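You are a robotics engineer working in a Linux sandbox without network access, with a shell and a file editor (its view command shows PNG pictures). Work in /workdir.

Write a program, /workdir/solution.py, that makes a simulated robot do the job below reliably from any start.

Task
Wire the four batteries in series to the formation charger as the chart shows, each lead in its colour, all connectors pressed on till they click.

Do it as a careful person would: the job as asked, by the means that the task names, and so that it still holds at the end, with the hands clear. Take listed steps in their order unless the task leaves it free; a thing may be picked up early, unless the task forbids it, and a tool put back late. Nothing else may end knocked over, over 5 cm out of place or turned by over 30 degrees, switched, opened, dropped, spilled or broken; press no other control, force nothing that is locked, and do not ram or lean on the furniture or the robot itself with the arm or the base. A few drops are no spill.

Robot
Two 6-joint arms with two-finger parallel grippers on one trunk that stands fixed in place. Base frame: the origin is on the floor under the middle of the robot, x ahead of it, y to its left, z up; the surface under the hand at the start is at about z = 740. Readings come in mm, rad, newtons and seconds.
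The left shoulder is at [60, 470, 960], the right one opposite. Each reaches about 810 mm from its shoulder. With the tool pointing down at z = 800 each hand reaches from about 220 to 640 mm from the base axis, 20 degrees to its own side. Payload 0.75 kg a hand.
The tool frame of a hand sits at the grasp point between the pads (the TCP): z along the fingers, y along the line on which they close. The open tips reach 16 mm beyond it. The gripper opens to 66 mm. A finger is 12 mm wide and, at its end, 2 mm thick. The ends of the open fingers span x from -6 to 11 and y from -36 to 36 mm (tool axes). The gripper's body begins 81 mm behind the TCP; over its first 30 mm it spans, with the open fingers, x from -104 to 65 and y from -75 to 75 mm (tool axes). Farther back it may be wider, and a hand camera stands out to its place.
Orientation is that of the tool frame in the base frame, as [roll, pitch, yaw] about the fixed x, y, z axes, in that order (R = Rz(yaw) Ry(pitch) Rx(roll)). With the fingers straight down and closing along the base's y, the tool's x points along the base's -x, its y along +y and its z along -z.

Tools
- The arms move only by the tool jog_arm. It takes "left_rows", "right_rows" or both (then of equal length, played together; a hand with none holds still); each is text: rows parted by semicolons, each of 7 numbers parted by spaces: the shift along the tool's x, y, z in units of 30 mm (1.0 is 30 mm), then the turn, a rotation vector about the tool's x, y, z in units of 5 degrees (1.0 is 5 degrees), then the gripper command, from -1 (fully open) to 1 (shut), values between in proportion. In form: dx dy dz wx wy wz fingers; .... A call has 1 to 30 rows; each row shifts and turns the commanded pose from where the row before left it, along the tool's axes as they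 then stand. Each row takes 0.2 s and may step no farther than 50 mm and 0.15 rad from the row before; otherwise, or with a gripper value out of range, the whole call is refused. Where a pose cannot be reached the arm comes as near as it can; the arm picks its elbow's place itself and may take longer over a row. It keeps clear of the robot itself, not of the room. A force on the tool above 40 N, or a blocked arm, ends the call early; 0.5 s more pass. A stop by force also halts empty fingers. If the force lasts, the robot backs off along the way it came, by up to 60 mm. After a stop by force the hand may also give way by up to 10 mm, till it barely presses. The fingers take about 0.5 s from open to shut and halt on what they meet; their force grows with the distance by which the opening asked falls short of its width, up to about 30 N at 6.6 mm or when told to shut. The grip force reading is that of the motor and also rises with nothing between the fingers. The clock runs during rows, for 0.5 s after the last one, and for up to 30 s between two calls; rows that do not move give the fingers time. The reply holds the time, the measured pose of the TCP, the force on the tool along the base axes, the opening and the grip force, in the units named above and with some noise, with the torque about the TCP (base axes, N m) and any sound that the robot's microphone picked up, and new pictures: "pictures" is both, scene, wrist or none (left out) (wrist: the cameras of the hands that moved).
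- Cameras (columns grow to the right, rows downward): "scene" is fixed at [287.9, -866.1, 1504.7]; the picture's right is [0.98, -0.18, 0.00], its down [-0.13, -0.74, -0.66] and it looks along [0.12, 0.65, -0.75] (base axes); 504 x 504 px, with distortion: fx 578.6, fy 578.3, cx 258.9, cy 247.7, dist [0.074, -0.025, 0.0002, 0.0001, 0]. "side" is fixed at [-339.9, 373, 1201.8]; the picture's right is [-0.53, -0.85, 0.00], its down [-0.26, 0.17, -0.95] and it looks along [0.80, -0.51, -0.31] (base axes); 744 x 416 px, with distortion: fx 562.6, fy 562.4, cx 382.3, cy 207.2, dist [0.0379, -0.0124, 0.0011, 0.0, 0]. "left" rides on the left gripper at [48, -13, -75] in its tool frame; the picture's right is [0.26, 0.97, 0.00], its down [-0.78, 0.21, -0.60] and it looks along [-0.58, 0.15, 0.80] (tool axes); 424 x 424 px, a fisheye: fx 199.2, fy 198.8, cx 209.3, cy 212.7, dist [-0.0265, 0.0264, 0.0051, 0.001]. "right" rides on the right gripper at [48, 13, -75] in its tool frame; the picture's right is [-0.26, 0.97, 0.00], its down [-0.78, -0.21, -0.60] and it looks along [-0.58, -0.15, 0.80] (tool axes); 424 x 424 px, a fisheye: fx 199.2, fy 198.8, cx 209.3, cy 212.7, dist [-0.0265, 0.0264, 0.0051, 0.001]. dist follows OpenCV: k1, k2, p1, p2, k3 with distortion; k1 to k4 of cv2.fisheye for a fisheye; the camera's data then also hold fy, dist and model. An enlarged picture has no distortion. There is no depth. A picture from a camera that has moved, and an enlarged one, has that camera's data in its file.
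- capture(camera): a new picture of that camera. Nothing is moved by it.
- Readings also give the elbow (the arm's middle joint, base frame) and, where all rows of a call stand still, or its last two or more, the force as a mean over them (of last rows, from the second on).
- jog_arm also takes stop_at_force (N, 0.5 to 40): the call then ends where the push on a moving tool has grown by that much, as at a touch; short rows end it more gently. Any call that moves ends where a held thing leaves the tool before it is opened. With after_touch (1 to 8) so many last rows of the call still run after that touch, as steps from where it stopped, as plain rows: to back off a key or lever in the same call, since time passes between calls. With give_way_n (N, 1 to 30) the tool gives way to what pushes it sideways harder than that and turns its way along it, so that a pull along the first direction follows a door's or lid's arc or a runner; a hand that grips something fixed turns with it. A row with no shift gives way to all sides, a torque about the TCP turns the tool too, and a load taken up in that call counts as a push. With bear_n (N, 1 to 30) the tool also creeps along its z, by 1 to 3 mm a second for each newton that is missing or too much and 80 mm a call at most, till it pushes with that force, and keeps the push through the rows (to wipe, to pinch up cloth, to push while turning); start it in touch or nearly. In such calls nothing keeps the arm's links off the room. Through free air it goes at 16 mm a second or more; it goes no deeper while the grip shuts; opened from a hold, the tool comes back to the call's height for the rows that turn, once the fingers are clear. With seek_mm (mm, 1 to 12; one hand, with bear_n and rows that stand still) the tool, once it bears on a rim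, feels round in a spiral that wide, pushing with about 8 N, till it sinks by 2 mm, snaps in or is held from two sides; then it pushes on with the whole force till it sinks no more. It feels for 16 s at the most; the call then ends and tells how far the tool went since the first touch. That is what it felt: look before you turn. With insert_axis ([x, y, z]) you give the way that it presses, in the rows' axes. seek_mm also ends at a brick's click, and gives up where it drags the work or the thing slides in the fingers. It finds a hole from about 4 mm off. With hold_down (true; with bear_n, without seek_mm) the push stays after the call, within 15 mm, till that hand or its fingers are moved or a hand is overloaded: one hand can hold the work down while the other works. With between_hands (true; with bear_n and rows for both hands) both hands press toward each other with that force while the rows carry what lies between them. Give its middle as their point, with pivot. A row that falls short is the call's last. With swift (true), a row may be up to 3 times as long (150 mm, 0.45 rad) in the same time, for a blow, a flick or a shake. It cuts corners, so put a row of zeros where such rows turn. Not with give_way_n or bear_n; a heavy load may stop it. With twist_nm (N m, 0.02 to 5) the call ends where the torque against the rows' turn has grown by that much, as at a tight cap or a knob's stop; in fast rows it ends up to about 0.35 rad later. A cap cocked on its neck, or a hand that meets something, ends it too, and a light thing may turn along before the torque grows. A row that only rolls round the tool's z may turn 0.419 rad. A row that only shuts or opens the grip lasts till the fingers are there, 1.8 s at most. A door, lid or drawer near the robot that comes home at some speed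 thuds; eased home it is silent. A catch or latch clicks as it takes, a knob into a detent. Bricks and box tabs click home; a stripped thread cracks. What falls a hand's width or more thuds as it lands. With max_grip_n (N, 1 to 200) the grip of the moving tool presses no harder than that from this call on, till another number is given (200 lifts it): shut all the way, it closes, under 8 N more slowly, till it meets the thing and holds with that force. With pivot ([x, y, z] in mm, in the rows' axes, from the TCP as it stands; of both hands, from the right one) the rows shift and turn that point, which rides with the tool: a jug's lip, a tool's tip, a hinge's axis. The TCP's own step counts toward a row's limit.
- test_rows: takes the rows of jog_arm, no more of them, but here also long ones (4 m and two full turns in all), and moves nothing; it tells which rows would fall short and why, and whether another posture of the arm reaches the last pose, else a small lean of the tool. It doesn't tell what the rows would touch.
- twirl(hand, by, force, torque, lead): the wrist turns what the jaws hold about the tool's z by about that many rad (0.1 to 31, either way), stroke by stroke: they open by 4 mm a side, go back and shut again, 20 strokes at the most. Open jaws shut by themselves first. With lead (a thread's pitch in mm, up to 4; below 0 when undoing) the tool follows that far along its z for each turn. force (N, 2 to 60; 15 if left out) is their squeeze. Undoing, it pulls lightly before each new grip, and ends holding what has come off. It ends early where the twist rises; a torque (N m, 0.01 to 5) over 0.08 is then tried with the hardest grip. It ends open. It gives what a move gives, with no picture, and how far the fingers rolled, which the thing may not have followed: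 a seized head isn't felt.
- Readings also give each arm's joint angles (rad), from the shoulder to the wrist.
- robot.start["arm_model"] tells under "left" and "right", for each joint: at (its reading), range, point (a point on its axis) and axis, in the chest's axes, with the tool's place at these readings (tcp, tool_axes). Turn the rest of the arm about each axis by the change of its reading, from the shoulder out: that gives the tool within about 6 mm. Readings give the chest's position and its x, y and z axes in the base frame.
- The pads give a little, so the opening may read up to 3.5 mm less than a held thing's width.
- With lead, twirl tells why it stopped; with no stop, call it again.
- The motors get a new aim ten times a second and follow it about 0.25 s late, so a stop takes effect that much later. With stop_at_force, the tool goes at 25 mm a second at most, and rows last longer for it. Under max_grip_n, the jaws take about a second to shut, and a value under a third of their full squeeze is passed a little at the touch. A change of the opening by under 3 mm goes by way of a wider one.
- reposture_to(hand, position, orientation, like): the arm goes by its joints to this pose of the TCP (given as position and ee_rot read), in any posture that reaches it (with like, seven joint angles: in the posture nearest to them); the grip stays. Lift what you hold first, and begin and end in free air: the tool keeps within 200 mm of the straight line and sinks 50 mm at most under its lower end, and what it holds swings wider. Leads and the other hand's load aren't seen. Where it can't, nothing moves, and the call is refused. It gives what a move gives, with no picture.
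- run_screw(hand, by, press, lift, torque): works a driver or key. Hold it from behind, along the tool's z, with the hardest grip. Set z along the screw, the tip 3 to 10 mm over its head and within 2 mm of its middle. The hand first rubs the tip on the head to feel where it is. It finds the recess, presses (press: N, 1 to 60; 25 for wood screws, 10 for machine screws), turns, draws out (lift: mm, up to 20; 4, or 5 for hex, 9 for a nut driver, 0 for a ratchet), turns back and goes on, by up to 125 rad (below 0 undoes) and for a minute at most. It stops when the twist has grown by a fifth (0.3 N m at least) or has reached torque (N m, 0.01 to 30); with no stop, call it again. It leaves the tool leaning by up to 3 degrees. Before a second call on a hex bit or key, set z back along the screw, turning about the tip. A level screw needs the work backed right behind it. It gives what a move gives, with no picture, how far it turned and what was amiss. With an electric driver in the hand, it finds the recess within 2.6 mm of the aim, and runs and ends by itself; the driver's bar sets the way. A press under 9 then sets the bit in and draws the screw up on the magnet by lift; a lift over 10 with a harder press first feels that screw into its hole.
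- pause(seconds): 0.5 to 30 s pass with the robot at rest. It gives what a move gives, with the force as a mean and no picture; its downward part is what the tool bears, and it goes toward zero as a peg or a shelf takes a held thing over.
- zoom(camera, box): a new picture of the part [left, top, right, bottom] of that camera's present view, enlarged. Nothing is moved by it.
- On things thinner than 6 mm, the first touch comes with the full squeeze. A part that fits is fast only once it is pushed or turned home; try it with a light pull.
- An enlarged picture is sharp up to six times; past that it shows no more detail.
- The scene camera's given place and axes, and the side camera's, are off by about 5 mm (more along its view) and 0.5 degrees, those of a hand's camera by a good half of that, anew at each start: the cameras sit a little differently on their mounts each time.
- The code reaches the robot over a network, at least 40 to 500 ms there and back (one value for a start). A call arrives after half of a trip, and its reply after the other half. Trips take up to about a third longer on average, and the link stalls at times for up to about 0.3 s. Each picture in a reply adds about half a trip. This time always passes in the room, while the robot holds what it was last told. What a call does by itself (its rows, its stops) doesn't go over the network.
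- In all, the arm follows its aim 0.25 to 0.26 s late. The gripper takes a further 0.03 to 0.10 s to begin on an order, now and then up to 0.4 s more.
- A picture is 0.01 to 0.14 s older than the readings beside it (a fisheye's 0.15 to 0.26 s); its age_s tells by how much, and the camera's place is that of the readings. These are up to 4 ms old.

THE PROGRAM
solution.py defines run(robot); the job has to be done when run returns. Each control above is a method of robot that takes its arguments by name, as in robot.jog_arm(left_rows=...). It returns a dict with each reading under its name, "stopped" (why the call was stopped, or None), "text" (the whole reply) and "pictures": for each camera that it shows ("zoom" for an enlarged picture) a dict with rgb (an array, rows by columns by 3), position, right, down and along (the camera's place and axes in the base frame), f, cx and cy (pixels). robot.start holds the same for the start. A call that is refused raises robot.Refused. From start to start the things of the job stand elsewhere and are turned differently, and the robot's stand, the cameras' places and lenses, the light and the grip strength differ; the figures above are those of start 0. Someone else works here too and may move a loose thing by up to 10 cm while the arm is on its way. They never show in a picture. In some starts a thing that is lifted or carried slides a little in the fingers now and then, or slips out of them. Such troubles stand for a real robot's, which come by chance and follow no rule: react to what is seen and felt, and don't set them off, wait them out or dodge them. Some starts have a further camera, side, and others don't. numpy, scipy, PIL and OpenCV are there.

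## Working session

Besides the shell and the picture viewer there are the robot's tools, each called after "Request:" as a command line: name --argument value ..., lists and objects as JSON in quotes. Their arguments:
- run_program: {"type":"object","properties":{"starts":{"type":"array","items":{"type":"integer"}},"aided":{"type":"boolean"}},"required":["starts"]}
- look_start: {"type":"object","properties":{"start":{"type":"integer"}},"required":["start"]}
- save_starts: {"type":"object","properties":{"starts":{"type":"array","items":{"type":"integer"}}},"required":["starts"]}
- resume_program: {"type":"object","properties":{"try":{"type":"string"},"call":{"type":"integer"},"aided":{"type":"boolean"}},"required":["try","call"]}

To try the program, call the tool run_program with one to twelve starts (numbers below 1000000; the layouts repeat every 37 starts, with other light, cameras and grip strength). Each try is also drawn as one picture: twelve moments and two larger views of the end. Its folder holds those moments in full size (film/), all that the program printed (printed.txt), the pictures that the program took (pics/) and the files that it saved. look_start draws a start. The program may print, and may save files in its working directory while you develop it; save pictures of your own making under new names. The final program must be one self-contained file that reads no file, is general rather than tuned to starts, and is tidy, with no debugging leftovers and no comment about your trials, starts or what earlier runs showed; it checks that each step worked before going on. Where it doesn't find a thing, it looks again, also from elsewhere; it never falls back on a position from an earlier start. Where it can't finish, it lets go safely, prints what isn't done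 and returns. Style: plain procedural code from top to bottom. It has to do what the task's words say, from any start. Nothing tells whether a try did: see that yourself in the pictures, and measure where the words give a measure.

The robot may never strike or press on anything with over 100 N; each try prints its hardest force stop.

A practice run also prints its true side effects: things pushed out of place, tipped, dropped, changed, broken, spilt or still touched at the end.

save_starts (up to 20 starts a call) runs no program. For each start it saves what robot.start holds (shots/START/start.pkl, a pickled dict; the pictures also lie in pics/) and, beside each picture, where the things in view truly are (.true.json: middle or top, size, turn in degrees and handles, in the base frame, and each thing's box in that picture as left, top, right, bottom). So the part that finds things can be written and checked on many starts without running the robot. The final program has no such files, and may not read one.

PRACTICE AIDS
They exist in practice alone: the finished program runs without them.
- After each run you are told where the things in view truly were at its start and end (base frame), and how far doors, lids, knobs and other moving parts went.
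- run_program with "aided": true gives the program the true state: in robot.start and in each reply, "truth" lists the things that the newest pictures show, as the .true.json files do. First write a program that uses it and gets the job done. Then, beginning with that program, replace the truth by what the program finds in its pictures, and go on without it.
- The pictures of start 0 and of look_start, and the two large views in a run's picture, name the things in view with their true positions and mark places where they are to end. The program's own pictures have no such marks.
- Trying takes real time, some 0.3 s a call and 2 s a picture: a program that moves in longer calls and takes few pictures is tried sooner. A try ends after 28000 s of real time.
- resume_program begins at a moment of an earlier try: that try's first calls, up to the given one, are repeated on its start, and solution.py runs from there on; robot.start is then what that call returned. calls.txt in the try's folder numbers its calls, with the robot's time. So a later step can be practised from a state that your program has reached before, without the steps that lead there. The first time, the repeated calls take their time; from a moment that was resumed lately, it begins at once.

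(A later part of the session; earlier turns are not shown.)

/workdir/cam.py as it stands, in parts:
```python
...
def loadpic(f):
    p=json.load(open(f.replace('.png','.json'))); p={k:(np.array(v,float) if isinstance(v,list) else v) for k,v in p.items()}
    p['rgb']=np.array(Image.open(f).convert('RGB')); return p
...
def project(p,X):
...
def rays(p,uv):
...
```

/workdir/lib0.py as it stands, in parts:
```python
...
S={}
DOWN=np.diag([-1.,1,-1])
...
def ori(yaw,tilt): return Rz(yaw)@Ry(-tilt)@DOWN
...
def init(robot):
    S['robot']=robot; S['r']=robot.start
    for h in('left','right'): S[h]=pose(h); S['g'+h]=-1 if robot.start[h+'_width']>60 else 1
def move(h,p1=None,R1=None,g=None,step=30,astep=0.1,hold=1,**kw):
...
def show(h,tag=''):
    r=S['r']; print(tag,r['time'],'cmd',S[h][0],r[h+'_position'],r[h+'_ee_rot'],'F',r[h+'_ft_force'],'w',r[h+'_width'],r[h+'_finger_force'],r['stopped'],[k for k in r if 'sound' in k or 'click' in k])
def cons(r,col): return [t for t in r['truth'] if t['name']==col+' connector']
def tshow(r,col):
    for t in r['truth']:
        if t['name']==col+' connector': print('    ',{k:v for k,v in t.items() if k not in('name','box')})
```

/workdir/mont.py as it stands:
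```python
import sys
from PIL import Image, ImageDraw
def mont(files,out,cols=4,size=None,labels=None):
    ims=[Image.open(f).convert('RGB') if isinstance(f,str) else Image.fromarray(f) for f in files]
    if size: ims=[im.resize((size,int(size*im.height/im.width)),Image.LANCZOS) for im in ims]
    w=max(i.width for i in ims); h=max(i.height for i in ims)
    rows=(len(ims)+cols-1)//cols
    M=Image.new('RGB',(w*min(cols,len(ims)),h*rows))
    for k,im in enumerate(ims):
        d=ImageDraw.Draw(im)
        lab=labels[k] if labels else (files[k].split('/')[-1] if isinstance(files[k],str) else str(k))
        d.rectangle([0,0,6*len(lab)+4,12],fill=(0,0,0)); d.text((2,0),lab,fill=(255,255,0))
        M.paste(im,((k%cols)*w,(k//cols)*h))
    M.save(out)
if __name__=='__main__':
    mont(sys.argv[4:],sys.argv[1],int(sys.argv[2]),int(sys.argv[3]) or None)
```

Request:
run_program --starts '[18]' --aided true

```text
start 18: the program ran to its end; ended at 32 s after 23 calls; force stops 0; side effects: form plug4b is still touched; picture: runs/005_start18/film.png
truly, at the start (base frame, mm): red lead middle [382.0, 241.0, 749.0]; red connector middle [274.0, 216.0, 756.0], turned 62.0 degrees; red connector middle [478.0, 261.0, 756.0], turned -96.0 degrees; black lead middle [346.0, -329.0, 750.0]; black connector middle [274.0, -374.0, 756.0], turned 135.0 degrees; black connector middle [479.0, -329.0, 756.0], turned 170.0 degrees; black lead middle [399.0, -416.0, 755.0]; black connector middle [283.0, -428.0, 756.0], turned -71.0 degrees; black connector middle [488.0, -385.0, 756.0], turned -6.0 degrees; black lead middle [420.0, -480.0, 751.0]; black connector middle [328.0, -494.0, 756.0], turned -161.0 degrees; black connector middle [502.0, -487.0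, 756.0], turned 13.0 degrees; blue lead middle [406.0, 312.0, 753.0]; blue connector middle [284.0, 273.0, 756.0], turned 9.0 degrees; blue connector middle [489.0, 315.0, 756.0], turned -34.0 degrees
truly, at the end (base frame, mm): red lead middle [382.0, 241.0, 749.0]; red connector middle [274.0, 216.0, 756.0], turned 62.0 degrees; red connector middle [478.0, 260.0, 756.0], turned -96.0 degrees; black lead middle [346.0, -329.0, 750.0]; black connector middle [274.0, -374.0, 756.0], turned 135.0 degrees; black connector middle [479.0, -329.0, 756.0], turned 170.0 degrees; black lead middle [399.0, -416.0, 755.0]; black connector middle [283.0, -428.0, 756.0], turned -71.0 degrees; black connector middle [488.0, -385.0, 756.0], turned -6.0 degrees; black lead middle [420.0, -480.0, 751.0]; black connector middle [328.0, -494.0, 756.0], turned -161.0 degrees; black connector middle [502.0, -487.0, 756.0], turned 13.0 degrees; blue lead middle [281.0, 320.0, 958.0]; blue connector middle [277.0, 317.0, 823.0], turned -127.0 degrees; blue connector middle [282.0, 320.0, 1059.0], turned -31.0 degrees; knurled thumb nut middle [350.0, -590.0, 750.0], turned -90.0 degrees
] [-3.128, 0.0, 2.726] F [4.3, -3.6, -2.0] w 20.9 33.5 None []
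     {'centre': [248.0, 251.0, 751.0], 'size': [22.0, 22.0, 33.0], 'yaw': 122.0, 'tilt': 90, 'foot_top_z': [737.0, 765.0]}
     {'centre': [336.0, 317.0, 901.0], 'size': [22.0, 22.0, 33.0], 'yaw': -30.0, 'tilt': 0, 'foot_top_z': [885.0, 918.0]}
 21.5 cmd [319. 315. 956.] [316.0, 317.3, 949.9] [-3.13, -0.012, 2.726] F [0.4, -0.1, -3.5] w 20.9 32.9 None []
     {'centre': [248.0, 258.0, 751.0], 'size': [22.0, 22.0, 33.0], 'yaw': 99.0, 'tilt': 90, 'foot_top_z': [737.0, 765.0]}
     {'centre': [312.0, 320.0, 937.0], 'size': [22.0, 22.0, 33.0], 'yaw': -30.0, 'tilt': 1, 'foot_top_z': [921.0, 954.0]}
 23.4 cmd [299. 315. 996.] [296.9, 316.0, 990.8] [-3.131, -0.012, 2.726] F [0.5, 0.3, -4.2] w 20.9 33.0 None []
     {'centre': [277.0, 342.0, 754.0], 'size': [22.0, 22.0, 33.0], 'yaw': -106.0, 'tilt': 96, 'foot_top_z': [739.0, 768.0]}
     {'centre': [292.0, 319.0, 978.0], 'size': [22.0, 22.0, 33.0], 'yaw': -30.0, 'tilt': 1, 'foot_top_z': [962.0, 995.0]}
 25.4 cmd [ 289.  315. 1036.] [287.3, 316.8, 1030.5] [-3.131, -0.012, 2.726] F [0.1, 0.1, -4.1] w 20.9 33.1 None []
     {'centre': [269.0, 309.0, 785.0], 'size': [22.0, 22.0, 33.0], 'yaw': -123.0, 'tilt': 91, 'foot_top_z': [773.0, 797.0]}
     {'centre': [283.0, 319.0, 1018.0], 'size': [22.0, 22.0, 33.0], 'yaw': -30.0, 'tilt': 1, 'foot_top_z': [1001.0, 1035.0]}
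 27.1 cmd [ 289.  315. 1076.] [285.5, 317.3, 1069.8] [-3.131, -0.012, 2.725] F [-0.7, 1.0, -4.4] w 20.9 33.3 None []
     {'centre': [273.0, 310.0, 823.0], 'size': [22.0, 22.0, 33.0], 'yaw': -135.0, 'tilt': 93, 'foot_top_z': [811.0, 835.0]}
     {'centre': [281.0, 320.0, 1058.0], 'size': [22.0, 22.0, 33.0], 'yaw': -31.0, 'tilt': 1, 'foot_top_z': [1041.0, 1074.0]}
     {'centre': [290.0, 333.0, 823.0], 'size': [22.0, 22.0, 33.0], 'yaw': -129.0, 'tilt': 97, 'foot_top_z': [808.0, 837.0]}
     {'centre': [281.0, 320.0, 1058.0], 'size': [22.0, 22.0, 33.0], 'yaw': -31.0, 'tilt': 1, 'foot_top_z': [1041.0, 1075.0]}
     {'centre': [274.0, 314.0, 823.0], 'size': [22.0, 22.0, 33.0], 'yaw': -125.0, 'tilt': 93, 'foot_top_z': [810.0, 836.0]}
     {'centre': [281.0, 320.0, 1058.0], 'size': [22.0, 22.0, 33.0], 'yaw': -31.0, 'tilt': 1, 'foot_top_z': [1042.0, 1075.0]}
     {'centre': [288.0, 327.0, 823.0], 'size': [22.0, 22.0, 33.0], 'yaw': -131.0, 'tilt': 96, 'foot_top_z': [809.0, 837.0]}
     {'centre': [281.0, 320.0, 1059.0], 'size': [22.0, 22.0, 33.0], 'yaw': -31.0, 'tilt': 0, 'foot_top_z': [1042.0, 1075.0]}
```

```bash
cd /workdir; d=$(ls -d runs/* | tail -1); cat $d/printed.txt | cut -c1-200; python3 mont.py view/a.png 5 400 $(ls $d/pics/*.png | grep -v 000_)
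```

```text
 7.0 cmd [489. 315. 836.] [486.5, 313.1, 837.6] [-3.126, -0.003, 2.722] F [-4.7, 2.6, 1.2] w 66.0 0.1 None []
 8.9 cmd [489. 315. 766.] [491.8, 310.1, 770.6] [-3.128, 0.016, 2.725] F [0.8, -0.1, 4.3] w 65.9 0.1 None []
 10.7 cmd [489. 315. 766.] [490.3, 309.6, 769.3] [-3.131, 0.012, 2.726] F [-3.1, 1.7, 3.8] w 20.9 33.2 None []
     {'centre': [284.0, 273.0, 756.0], 'size': [22.0, 22.0, 33.0], 'yaw': 10.0, 'tilt': 0, 'foot_top_z': [740.0, 773.0]}
     {'centre': [487.0, 312.0, 757.0], 'size': [22.0, 22.0, 33.0], 'yaw': -30.0, 'tilt': 1, 'foot_top_z': [740.0, 773.0]}
 13.1 cmd [459. 315. 796.] [457.6, 313.4, 786.2] [-3.128, -0.014, 2.725] F [7.0, -1.7, -2.7] w 20.9 32.6 None []
     {'centre': [282.0, 272.0, 756.0], 'size': [22.0, 22.0, 33.0], 'yaw': 19.0, 'tilt': 0, 'foot_top_z': [740.0, 773.0]}
     {'centre': [454.0, 316.0, 774.0], 'size': [22.0, 22.0, 33.0], 'yaw': -30.0, 'tilt': 1, 'foot_top_z': [757.0, 790.0]}
 15.5 cmd [409. 315. 836.] [409.7, 312.0, 830.2] [-3.127, -0.005, 2.724] F [5.2, -2.1, -4.3] w 20.9 32.8 None []
     {'centre': [277.0, 270.0, 756.0], 'size': [22.0, 22.0, 33.0], 'yaw': 42.0, 'tilt': 0, 'foot_top_z': [740.0, 773.0]}
     {'centre': [406.0, 315.0, 818.0], 'size': [22.0, 22.0, 33.0], 'yaw': -30.0, 'tilt': 0, 'foot_top_z': [801.0, 834.0]}
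 17.6 cmd [369. 315. 876.] [368.4, 313.0, 871.9] [-3.127, -0.004, 2.726] F [5.0, -2.4, -3.2] w 20.9 33.6 None []
     {'centre': [272.0, 269.0, 756.0], 'size': [22.0, 22.0, 33.0], 'yaw': 58.0, 'tilt': 0, 'foot_top_z': [740.0, 773.0]}
     {'centre': [364.0, 316.0, 859.0], 'size': [22.0, 22.0, 33.0], 'yaw': -30.0, 'tilt': 0, 'foot_top_z': [842.0, 876.0]}
 19.6 cmd [339. 315. 916.] [339.5, 314.5, 914.2] [-3.128, 0.0, 2.726] F [4.3, -3.6, -2.0] w 20.9 33.5 None []
     {'centre': [248.0, 251.0, 751.0], 'size': [22.0, 22.0, 33.0], 'yaw': 122.0, 'tilt': 90, 'foot_top_z': [737.0, 765.0]}
     {'centre': [336.0, 317.0, 901.0], 'size': [22.0, 22.0, 33.0], 'yaw': -30.0, 'tilt': 0, 'foot_top_z': [885.0, 918.0]}
 21.5 cmd [319. 315. 956.] [316.0, 317.3, 949.9] [-3.13, -0.012, 2.726] F [0.4, -0.1, -3.5] w 20.9 32.9 None []
     {'centre': [248.0, 258.0, 751.0], 'size': [22.0, 22.0, 33.0], 'yaw': 99.0, 'tilt': 90, 'foot_top_z': [737.0, 765.0]}
     {'centre': [312.0, 320.0, 937.0], 'size': [22.0, 22.0, 33.0], 'yaw': -30.0, 'tilt': 1, 'foot_top_z': [921.0, 954.0]}
 23.4 cmd [299. 315. 996.] [296.9, 316.0, 990.8] [-3.131, -0.012, 2.726] F [0.5, 0.3, -4.2] w 20.9 33.0 None []
     {'centre': [277.0, 342.0, 754.0], 'size': [22.0, 22.0, 33.0], 'yaw': -106.0, 'tilt': 96, 'foot_top_z': [739.0, 768.0]}
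     {'centre': [292.0, 319.0, 978.0], 'size': [22.0, 22.0, 33.0], 'yaw': -30.0, 'tilt': 1, 'foot_top_z': [962.0, 995.0]}
 25.4 cmd [ 289.  315. 1036.] [287.3, 316.8, 1030.5] [-3.131, -0.012, 2.726] F [0.1, 0.1, -4.1] w 20.9 33.1 None []
     {'centre': [269.0, 309.0, 785.0], 'size': [22.0, 22.0, 33.0], 'yaw': -123.0, 'tilt': 91, 'foot_top_z': [773.0, 797.0]}
     {'centre': [283.0, 319.0, 1018.0], 'size': [22.0, 22.0, 33.0], 'yaw': -30.0, 'tilt': 1, 'foot_top_z': [1001.0, 1035.0]}
 27.1 cmd [ 289.  315. 1076.] [285.5, 317.3, 1069.8] [-3.131, -0.012, 2.725] F [-0.7, 1.0, -4.4] w 20.9 33.3 None []
     {'centre': [273.0, 310.0, 823.0], 'size': [22.0, 22.0, 33.0], 'yaw': -135.0, 'tilt': 93, 'foot_top_z': [811.0, 835.0]}
     {'centre': [281.0, 320.0, 1058.0], 'size': [22.0, 22.0, 33.0], 'yaw': -31.0, 'tilt': 1, 'foot_top_z': [1041.0, 1074.0]}
     {'centre': [290.0, 333.0, 823.0], 'size': [22.0, 22.0, 33.0], 'yaw': -129.0, 'tilt': 97, 'foot_top_z': [808.0, 837.0]}
     {'centre': [281.0, 320.0, 1058.0], 'size': [22.0, 22.0, 33.0], 'yaw': -31.0, 'tilt': 1, 'foot_top_z': [1041.0, 1075.0]}
     {'centre': [274.0, 314.0, 823.0], 'size': [22.0, 22.0, 33.0], 'yaw': -125.0, 'tilt': 93, 'foot_top_z': [810.0, 836.0]}
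     {'centre': [281.0, 320.0, 1058.0], 'size': [22.0, 22.0, 33.0], 'yaw': -31.0, 'tilt': 1, 'foot_top_z': [1042.0, 1075.0]}
     {'centre': [288.0, 327.0, 823.0], 'size': [22.0, 22.0, 33.0], 'yaw': -131.0, 'tilt': 96, 'foot_top_z': [809.0, 837.0]}
     {'centre': [281.0, 320.0, 1059.0], 'size': [22.0, 22.0, 33.0], 'yaw': -31.0, 'tilt': 0, 'foot_top_z': [1042.0, 1075.0]}
```

View /workdir/view/a.png

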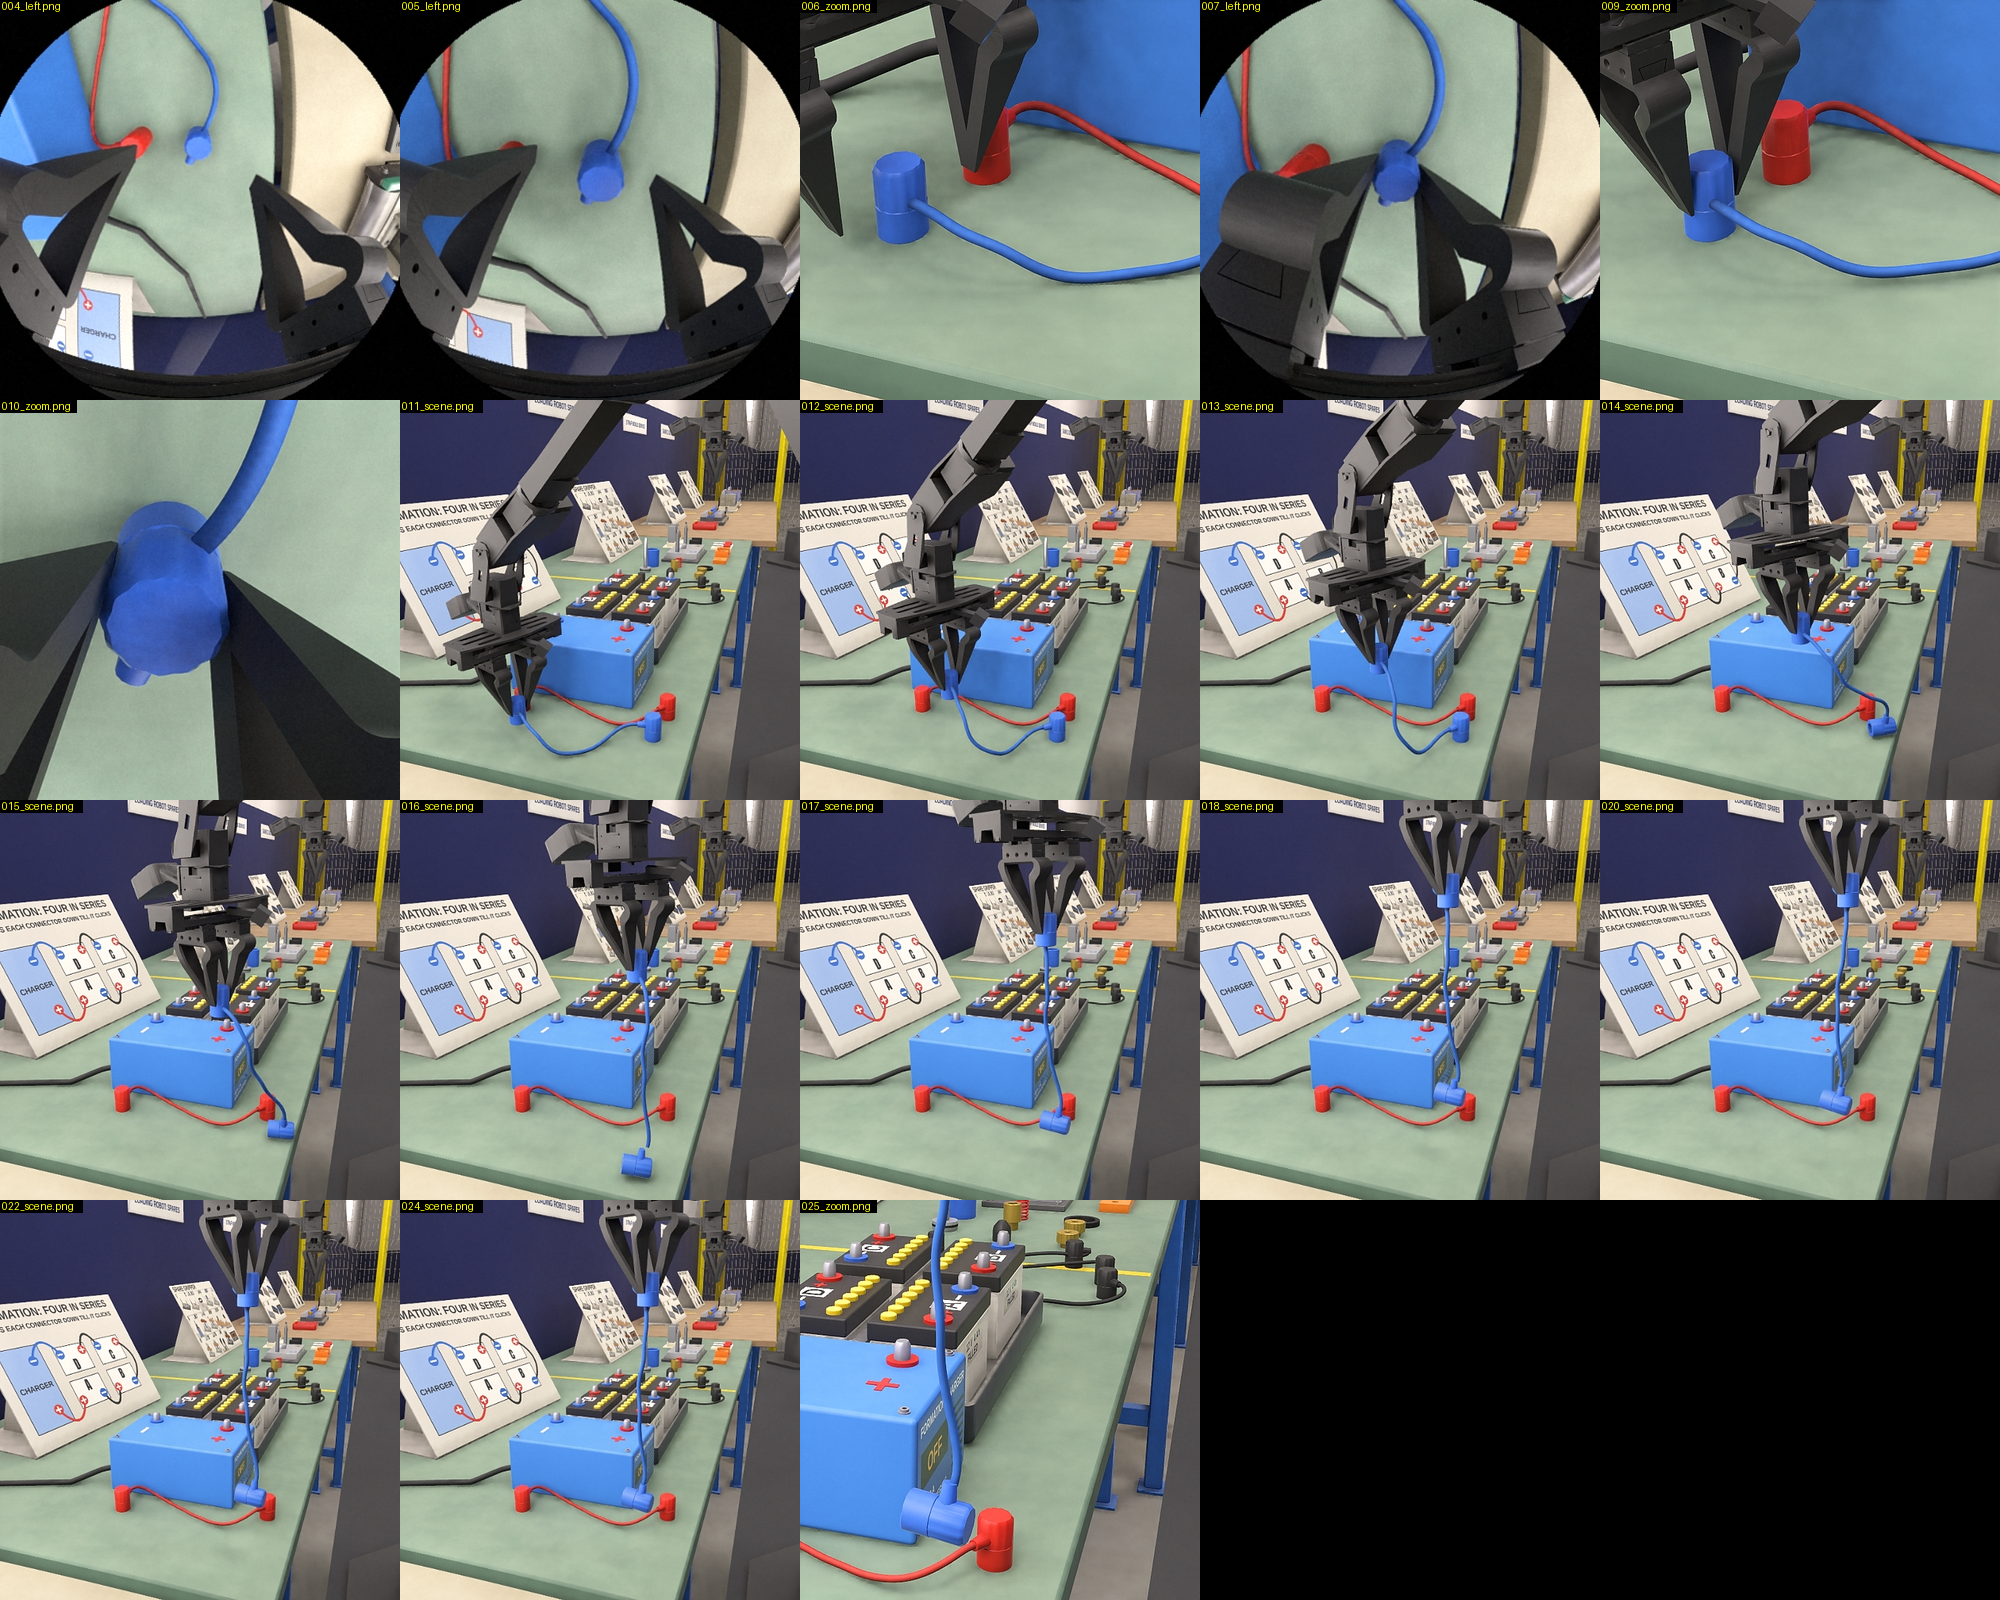

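```bash
cd /workdir; cat > m3.py <<'E'
from cam import *
p=loadpic('runs/003_start18/pics/001_zoom.png')
for uv,T in [((171,107),(478,261,773)),((62,172),(489,315,773))]: print(project(p,T),uv)
p2=loadpic('runs/003_start18/pics/002_zoom.png'); print(project(p2,(274,216,773)),(691-504,320))
p=loadpic('runs/003_start18/pics/003_zoom.png')
def zat(uv,xy):
    d=rays(p,uv); t=((np.array(xy)-p['position'][:2])@d[:2])/(d[:2]@d[:2]); return p['position']+t*d
for n,uv,xy in [('ch+ top',(1368,257),(363,119)),('ch+ collar',(1368,285),(363,119)),('ch- top',(1133,233),(487,119)),('A+ top',(1420,202),(363,23)),('A+ collar',(1420,225),(363,23)),('D- top',(1207,183),(487,23)),('cap',(1268,212),(448,28)),('cap',(1348,220),(402,28)),('chg corner',(1390,372),(328,214)),('batt corner',(1287,230),(436,40))]:
    print(n,zat((uv[0]-1008,uv[1]),xy))
E
python3 m3.py
cat > exp.py <<'E'
def run(robot):
    init(robot); r=robot.start; h='left'
    c=np.array([489,315,756.])
    move('right',[300,-400,1050],DOWN)
    move(h,[400,330,950],DOWN)
    R=ori(-34+90,0)
    r=move(h,c+[2,2,60],R,g=-0.6); 
    r=move(h,c+[2,2,6],R,step=15); show(h)
    r=move(h,g=1,pictures='wrist'); show(h); tshow(r,'blue')
    robot.zoom(camera='scene',box=[80,340,200,460])
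    move(h,g=-0.6); move(h,c+[0,0,100])
    c=np.array([274,216,756.]); R=ori(-118+180,0)
    R=ori(-100,0)
    r=move(h,c+[0,0,100],R,g=-0.4)
    r=move(h,c+[2,2,10],R,step=15,pictures='wrist'); show(h)
    r=move(h,g=1); show(h)
    r=move(h,c+[20,0,120],step=10,pictures='scene'); show(h); tshow(r,'red')
    P=np.array([363,119,875.])
    r=move(h,P+[0,0,15],ori(-60,0),step=10,pictures='both'); show(h); tshow(r,'red')
    for k in range(2):
        t=[t for t in cons(r,'red') if t['centre'][2]>800][0]
        r=move(h,S[h][0]+(P-t['centre']),step=10,pictures='wrist'); show(h); tshow(r,'red')
    robot.zoom(camera='scene',box=[230,230,330,330])
    for k in range(12):
        r=move(h,S[h][0]+[0,0,-4],hold=2,pictures='wrist' if k%2 else 'none'); show(h)
        if k%2: tshow(r,'red')
        if 'click' in r['text']: print(r['text']); break
    r=move(h,g=-0.4,pictures='wrist'); tshow(r,'red')
    r=move(h,S[h][0]+[0,0,100],pictures='both'); tshow(r,'red')
    robot.zoom(camera='scene',box=[230,230,330,330])
E
cat lib0.py exp.py > solution.py
```

```text
[137.48 109.37] (171, 107)
[ 25.08 176.77] (62, 172)
[154.39 329.02] (187, 320)
ch+ top [355.82 116.84 843.53]
ch+ collar [355.64 116.79 829.46]
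ch- top [478.92 115.08 841.23]
A+ top [356.28  21.23 842.69]
A+ collar [356.    21.16 829.91]
D- top [478.91  19.57 840.53]
cap [440.66  25.24 829.38]
cap [394.67  25.69 829.9 ]
chg corner [317.41 211.01 829.  ]
batt corner [425.65  36.25 824.12]
```

Request:
run_program --starts '[18]' --aided true

```text
start 18: the program ran to its end; ended at 54 s after 31 calls; force stops 0; side effects: none; picture: runs/006_start18/film.png
truly, at the start (base frame, mm): red lead middle [382.0, 241.0, 749.0]; red connector middle [274.0, 216.0, 756.0], turned 62.0 degrees; red connector middle [478.0, 261.0, 756.0], turned -96.0 degrees; black lead middle [346.0, -329.0, 750.0]; black connector middle [274.0, -374.0, 756.0], turned 135.0 degrees; black connector middle [479.0, -329.0, 756.0], turned 170.0 degrees; black lead middle [399.0, -416.0, 755.0]; black connector middle [283.0, -428.0, 756.0], turned -71.0 degrees; black connector middle [488.0, -385.0, 756.0], turned -6.0 degrees; black lead middle [420.0, -480.0, 751.0]; black connector middle [328.0, -494.0, 756.0], turned -161.0 degrees; black connector middle [502.0, -487.0, 756.0], turned 13.0 degrees; blue lead middle [406.0, 312.0, 753.0]; blue connector middle [284.0, 273.0, 756.0], turned 9.0 degrees; blue connector middle [489.0, 315.0, 756.0], turned -34.0 degrees
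truly, at the end (base frame, mm): red lead middle [417.0, 199.0, 815.0]; red connector middle [387.0, 117.0, 839.0], turned 67.0 degrees; red connector middle [473.0, 253.0, 751.0], turned -123.0 degrees; black lead middle [346.0, -329.0, 750.0]; black connector middle [274.0, -374.0, 756.0], turned 135.0 degrees; black connector middle [479.0, -329.0, 756.0], turned 170.0 degrees; black lead middle [399.0, -416.0, 755.0]; black connector middle [283.0, -428.0, 756.0], turned -71.0 degrees; black connector middle [488.0, -385.0, 756.0], turned -6.0 degrees; black lead middle [420.0, -480.0, 751.0]; black connector middle [328.0, -494.0, 756.0], turned -161.0 degrees; black connector middle [502.0, -487.0, 756.0], turned 13.0 degrees; blue lead middle [417.0, 312.0, 749.0]; blue connector middle [289.0, 274.0, 756.0], turned 9.0 degrees; blue connector middle [505.0, 333.0, 751.0], turned 13.0 degrees; knurled thumb nut middle [350.0, -590.0, 750.0], turned -90.0 degrees
[847.0, 880.0]}
     {'centre': [483.0, 260.0, 751.0], 'size': [22.0, 22.0, 33.0], 'yaw': -94.0, 'tilt': 90, 'foot_top_z': [738.0, 764.0]}
 40.8 cmd [366. 114. 868.] [366.2, 110.6, 875.9] [3.14, 0.014, 2.092] F [-0.1, -0.5, 1.1] w 20.5 33.1 None []
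 42.0 cmd [366. 114. 864.] [366.6, 110.3, 874.8] [3.14, 0.017, 2.093] F [1.2, -2.1, 11.7] w 20.5 33.0 None []
     {'centre': [366.0, 114.0, 859.0], 'size': [22.0, 22.0, 33.0], 'yaw': 107.0, 'tilt': 1, 'foot_top_z': [842.0, 876.0]}
     {'centre': [483.0, 260.0, 751.0], 'size': [22.0, 22.0, 33.0], 'yaw': -93.0, 'tilt': 90, 'foot_top_z': [738.0, 764.0]}
 43.4 cmd [366. 114. 860.] [367.3, 108.8, 873.8] [3.14, 0.026, 2.093] F [-1.4, 1.8, 12.9] w 20.5 33.5 None []
 44.6 cmd [366. 114. 856.] [368.2, 107.6, 873.4] [3.138, 0.035, 2.093] F [-1.1, 0.2, 15.6] w 20.5 33.0 None []
     {'centre': [368.0, 112.0, 858.0], 'size': [22.0, 22.0, 33.0], 'yaw': 108.0, 'tilt': 9, 'foot_top_z': [840.0, 877.0]}
     {'centre': [483.0, 260.0, 751.0], 'size': [22.0, 22.0, 33.0], 'yaw': -93.0, 'tilt': 90, 'foot_top_z': [738.0, 764.0]}
 46.0 cmd [366. 114. 852.] [369.5, 105.1, 871.5] [3.136, 0.047, 2.093] F [1.6, -3.1, 15.7] w 20.7 32.9 None []
 47.2 cmd [366. 114. 848.] [370.4, 103.4, 868.7] [3.136, 0.054, 2.091] F [1.1, -2.6, 16.2] w 20.8 32.7 None []
     {'centre': [370.0, 107.0, 855.0], 'size': [22.0, 22.0, 33.0], 'yaw': 106.0, 'tilt': 29, 'foot_top_z': [834.0, 875.0]}
     {'centre': [481.0, 260.0, 751.0], 'size': [22.0, 22.0, 33.0], 'yaw': -102.0, 'tilt': 90, 'foot_top_z': [737.0, 765.0]}
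 48.6 cmd [366. 114. 844.] [371.1, 102.1, 865.3] [3.136, 0.058, 2.091] F [2.8, -5.0, 15.3] w 20.8 33.2 None []
 49.8 cmd [366. 114. 840.] [370.8, 101.5, 862.7] [3.135, 0.063, 2.089] F [5.2, -6.5, 15.1] w 20.8 32.8 None []
     {'centre': [371.0, 105.0, 850.0], 'size': [22.0, 22.0, 33.0], 'yaw': 100.0, 'tilt': 49, 'foot_top_z': [829.0, 870.0]}
     {'centre': [476.0, 258.0, 751.0], 'size': [22.0, 22.0, 33.0], 'yaw': -119.0, 'tilt': 90, 'foot_top_z': [737.0, 765.0]}
     {'centre': [379.0, 108.0, 846.0], 'size': [22.0, 22.0, 33.0], 'yaw': 84.0, 'tilt': 70, 'foot_top_z': [826.0, 866.0]}
     {'centre': [475.0, 257.0, 751.0], 'size': [22.0, 22.0, 33.0], 'yaw': -120.0, 'tilt': 90, 'foot_top_z': [739.0, 763.0]}
     {'centre': [387.0, 117.0, 839.0], 'size': [22.0, 22.0, 33.0], 'yaw': 67.0, 'tilt': 96, 'foot_top_z': [822.0, 857.0]}
     {'centre': [473.0, 253.0, 751.0], 'size': [22.0, 22.0, 33.0], 'yaw': -123.0, 'tilt': 90, 'foot_top_z': [737.0, 765.0]}
```

```bash
cd /workdir; d=$(ls -d runs/* | tail -1); cat $d/printed.txt | cut -c1-200 | head -36; python3 mont.py view/a.png 5 400 $(ls $d/pics/*.png | grep -v 000_)
```

```text
 9.6 cmd [491. 317. 762.] [492.2, 312.6, 764.5] [-3.133, -0.011, -2.166] F [-1.2, 0.8, 2.2] w 53.0 0.0 None []
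 11.1 cmd [491. 317. 762.] [492.0, 311.8, 764.3] [-3.133, -0.01, -2.168] F [0.6, -0.6, 1.1] w 0.0 24.1 None []
     {'centre': [289.0, 274.0, 756.0], 'size': [22.0, 22.0, 33.0], 'yaw': 9.0, 'tilt': 0, 'foot_top_z': [740.0, 773.0]}
     {'centre': [505.0, 333.0, 751.0], 'size': [22.0, 22.0, 33.0], 'yaw': 13.0, 'tilt': 90, 'foot_top_z': [737.0, 765.0]}
 23.2 cmd [276. 218. 766.] [277.7, 212.2, 773.7] [3.126, 0.019, 1.4] F [-2.7, 2.0, 11.4] w 45.3 0.1 None []
 25.0 cmd [276. 218. 766.] [278.2, 212.6, 771.9] [3.128, 0.018, 1.402] F [0.7, 0.0, 7.6] w 20.5 32.8 None []
 28.3 cmd [294. 216. 876.] [290.2, 217.4, 869.4] [-3.126, -0.004, 1.402] F [-0.3, 0.3, -4.3] w 20.5 32.9 None []
     {'centre': [291.0, 221.0, 854.0], 'size': [22.0, 22.0, 33.0], 'yaw': 67.0, 'tilt': 2, 'foot_top_z': [837.0, 871.0]}
     {'centre': [476.0, 263.0, 757.0], 'size': [22.0, 22.0, 33.0], 'yaw': -114.0, 'tilt': 3, 'foot_top_z': [740.0, 774.0]}
 31.6 cmd [363. 119. 890.] [361.4, 120.2, 892.6] [-3.141, 0.003, 2.094] F [-2.7, 3.8, 0.3] w 20.5 32.5 None []
     {'centre': [361.0, 124.0, 877.0], 'size': [22.0, 22.0, 33.0], 'yaw': 106.0, 'tilt': 1, 'foot_top_z': [860.0, 894.0]}
     {'centre': [476.0, 262.0, 758.0], 'size': [22.0, 22.0, 33.0], 'yaw': -101.0, 'tilt': 7, 'foot_top_z': [739.0, 776.0]}
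 32.9 cmd [365. 114. 888.] [362.8, 114.8, 890.3] [-3.141, 0.007, 2.093] F [-4.0, 4.5, -1.3] w 20.5 33.4 None []
     {'centre': [362.0, 119.0, 875.0], 'size': [22.0, 22.0, 33.0], 'yaw': 106.0, 'tilt': 1, 'foot_top_z': [858.0, 892.0]}
     {'centre': [490.0, 270.0, 758.0], 'size': [22.0, 22.0, 33.0], 'yaw': -89.0, 'tilt': 56, 'foot_top_z': [736.0, 781.0]}
 34.0 cmd [366. 114. 888.] [363.5, 113.8, 890.3] [-3.141, 0.007, 2.093] F [-4.6, 4.7, -0.8] w 20.5 32.9 None []
     {'centre': [363.0, 118.0, 875.0], 'size': [22.0, 22.0, 33.0], 'yaw': 106.0, 'tilt': 1, 'foot_top_z': [858.0, 892.0]}
     {'centre': [490.0, 270.0, 758.0], 'size': [22.0, 22.0, 33.0], 'yaw': -89.0, 'tilt': 56, 'foot_top_z': [736.0, 781.0]}
 35.6 cmd [366. 114. 884.] [364.0, 113.2, 888.2] [-3.141, 0.007, 2.093] F [-2.9, 2.6, 0.7] w 20.5 32.8 None []
 36.8 cmd [366. 114. 880.] [365.1, 112.2, 884.9] [3.14, 0.009, 2.093] F [-1.8, 2.2, 1.1] w 20.5 33.5 None []
     {'centre': [365.0, 116.0, 870.0], 'size': [22.0, 22.0, 33.0], 'yaw': 106.0, 'tilt': 1, 'foot_top_z': [853.0, 886.0]}
     {'centre': [491.0, 270.0, 758.0], 'size': [22.0, 22.0, 33.0], 'yaw': -87.0, 'tilt': 59, 'foot_top_z': [736.0, 780.0]}
 38.2 cmd [366. 114. 876.] [365.8, 111.2, 882.6] [3.14, 0.014, 2.093] F [-1.1, 1.1, 0.7] w 20.5 33.5 None []
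 39.4 cmd [366. 114. 872.] [366.1, 110.8, 878.8] [3.14, 0.012, 2.093] F [0.0, -0.3, 1.3] w 20.5 32.8 None []
     {'centre': [366.0, 115.0, 863.0], 'size': [22.0, 22.0, 33.0], 'yaw': 106.0, 'tilt': 1, 'foot_top_z': [847.0, 880.0]}
     {'centre': [483.0, 260.0, 751.0], 'size': [22.0, 22.0, 33.0], 'yaw': -94.0, 'tilt': 90, 'foot_top_z': [738.0, 764.0]}
 40.8 cmd [366. 114. 868.] [366.2, 110.6, 875.9] [3.14, 0.014, 2.092] F [-0.1, -0.5, 1.1] w 20.5 33.1 None []
 42.0 cmd [366. 114. 864.] [366.6, 110.3, 874.8] [3.14, 0.017, 2.093] F [1.2, -2.1, 11.7] w 20.5 33.0 None []
     {'centre': [366.0, 114.0, 859.0], 'size': [22.0, 22.0, 33.0], 'yaw': 107.0, 'tilt': 1, 'foot_top_z': [842.0, 876.0]}
     {'centre': [483.0, 260.0, 751.0], 'size': [22.0, 22.0, 33.0], 'yaw': -93.0, 'tilt': 90, 'foot_top_z': [738.0, 764.0]}
 43.4 cmd [366. 114. 860.] [367.3, 108.8, 873.8] [3.14, 0.026, 2.093] F [-1.4, 1.8, 12.9] w 20.5 33.5 None []
 44.6 cmd [366. 114. 856.] [368.2, 107.6, 873.4] [3.138, 0.035, 2.093] F [-1.1, 0.2, 15.6] w 20.5 33.0 None []
     {'centre': [368.0, 112.0, 858.0], 'size': [22.0, 22.0, 33.0], 'yaw': 108.0, 'tilt': 9, 'foot_top_z': [840.0, 877.0]}
     {'centre': [483.0, 260.0, 751.0], 'size': [22.0, 22.0, 33.0], 'yaw': -93.0, 'tilt': 90, 'foot_top_z': [738.0, 764.0]}
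 46.0 cmd [366. 114. 852.] [369.5, 105.1, 871.5] [3.136, 0.047, 2.093] F [1.6, -3.1, 15.7] w 20.7 32.9 None []
 47.2 cmd [366. 114. 848.] [370.4, 103.4, 868.7] [3.136, 0.054, 2.091] F [1.1, -2.6, 16.2] w 20.8 32.7 None []
```

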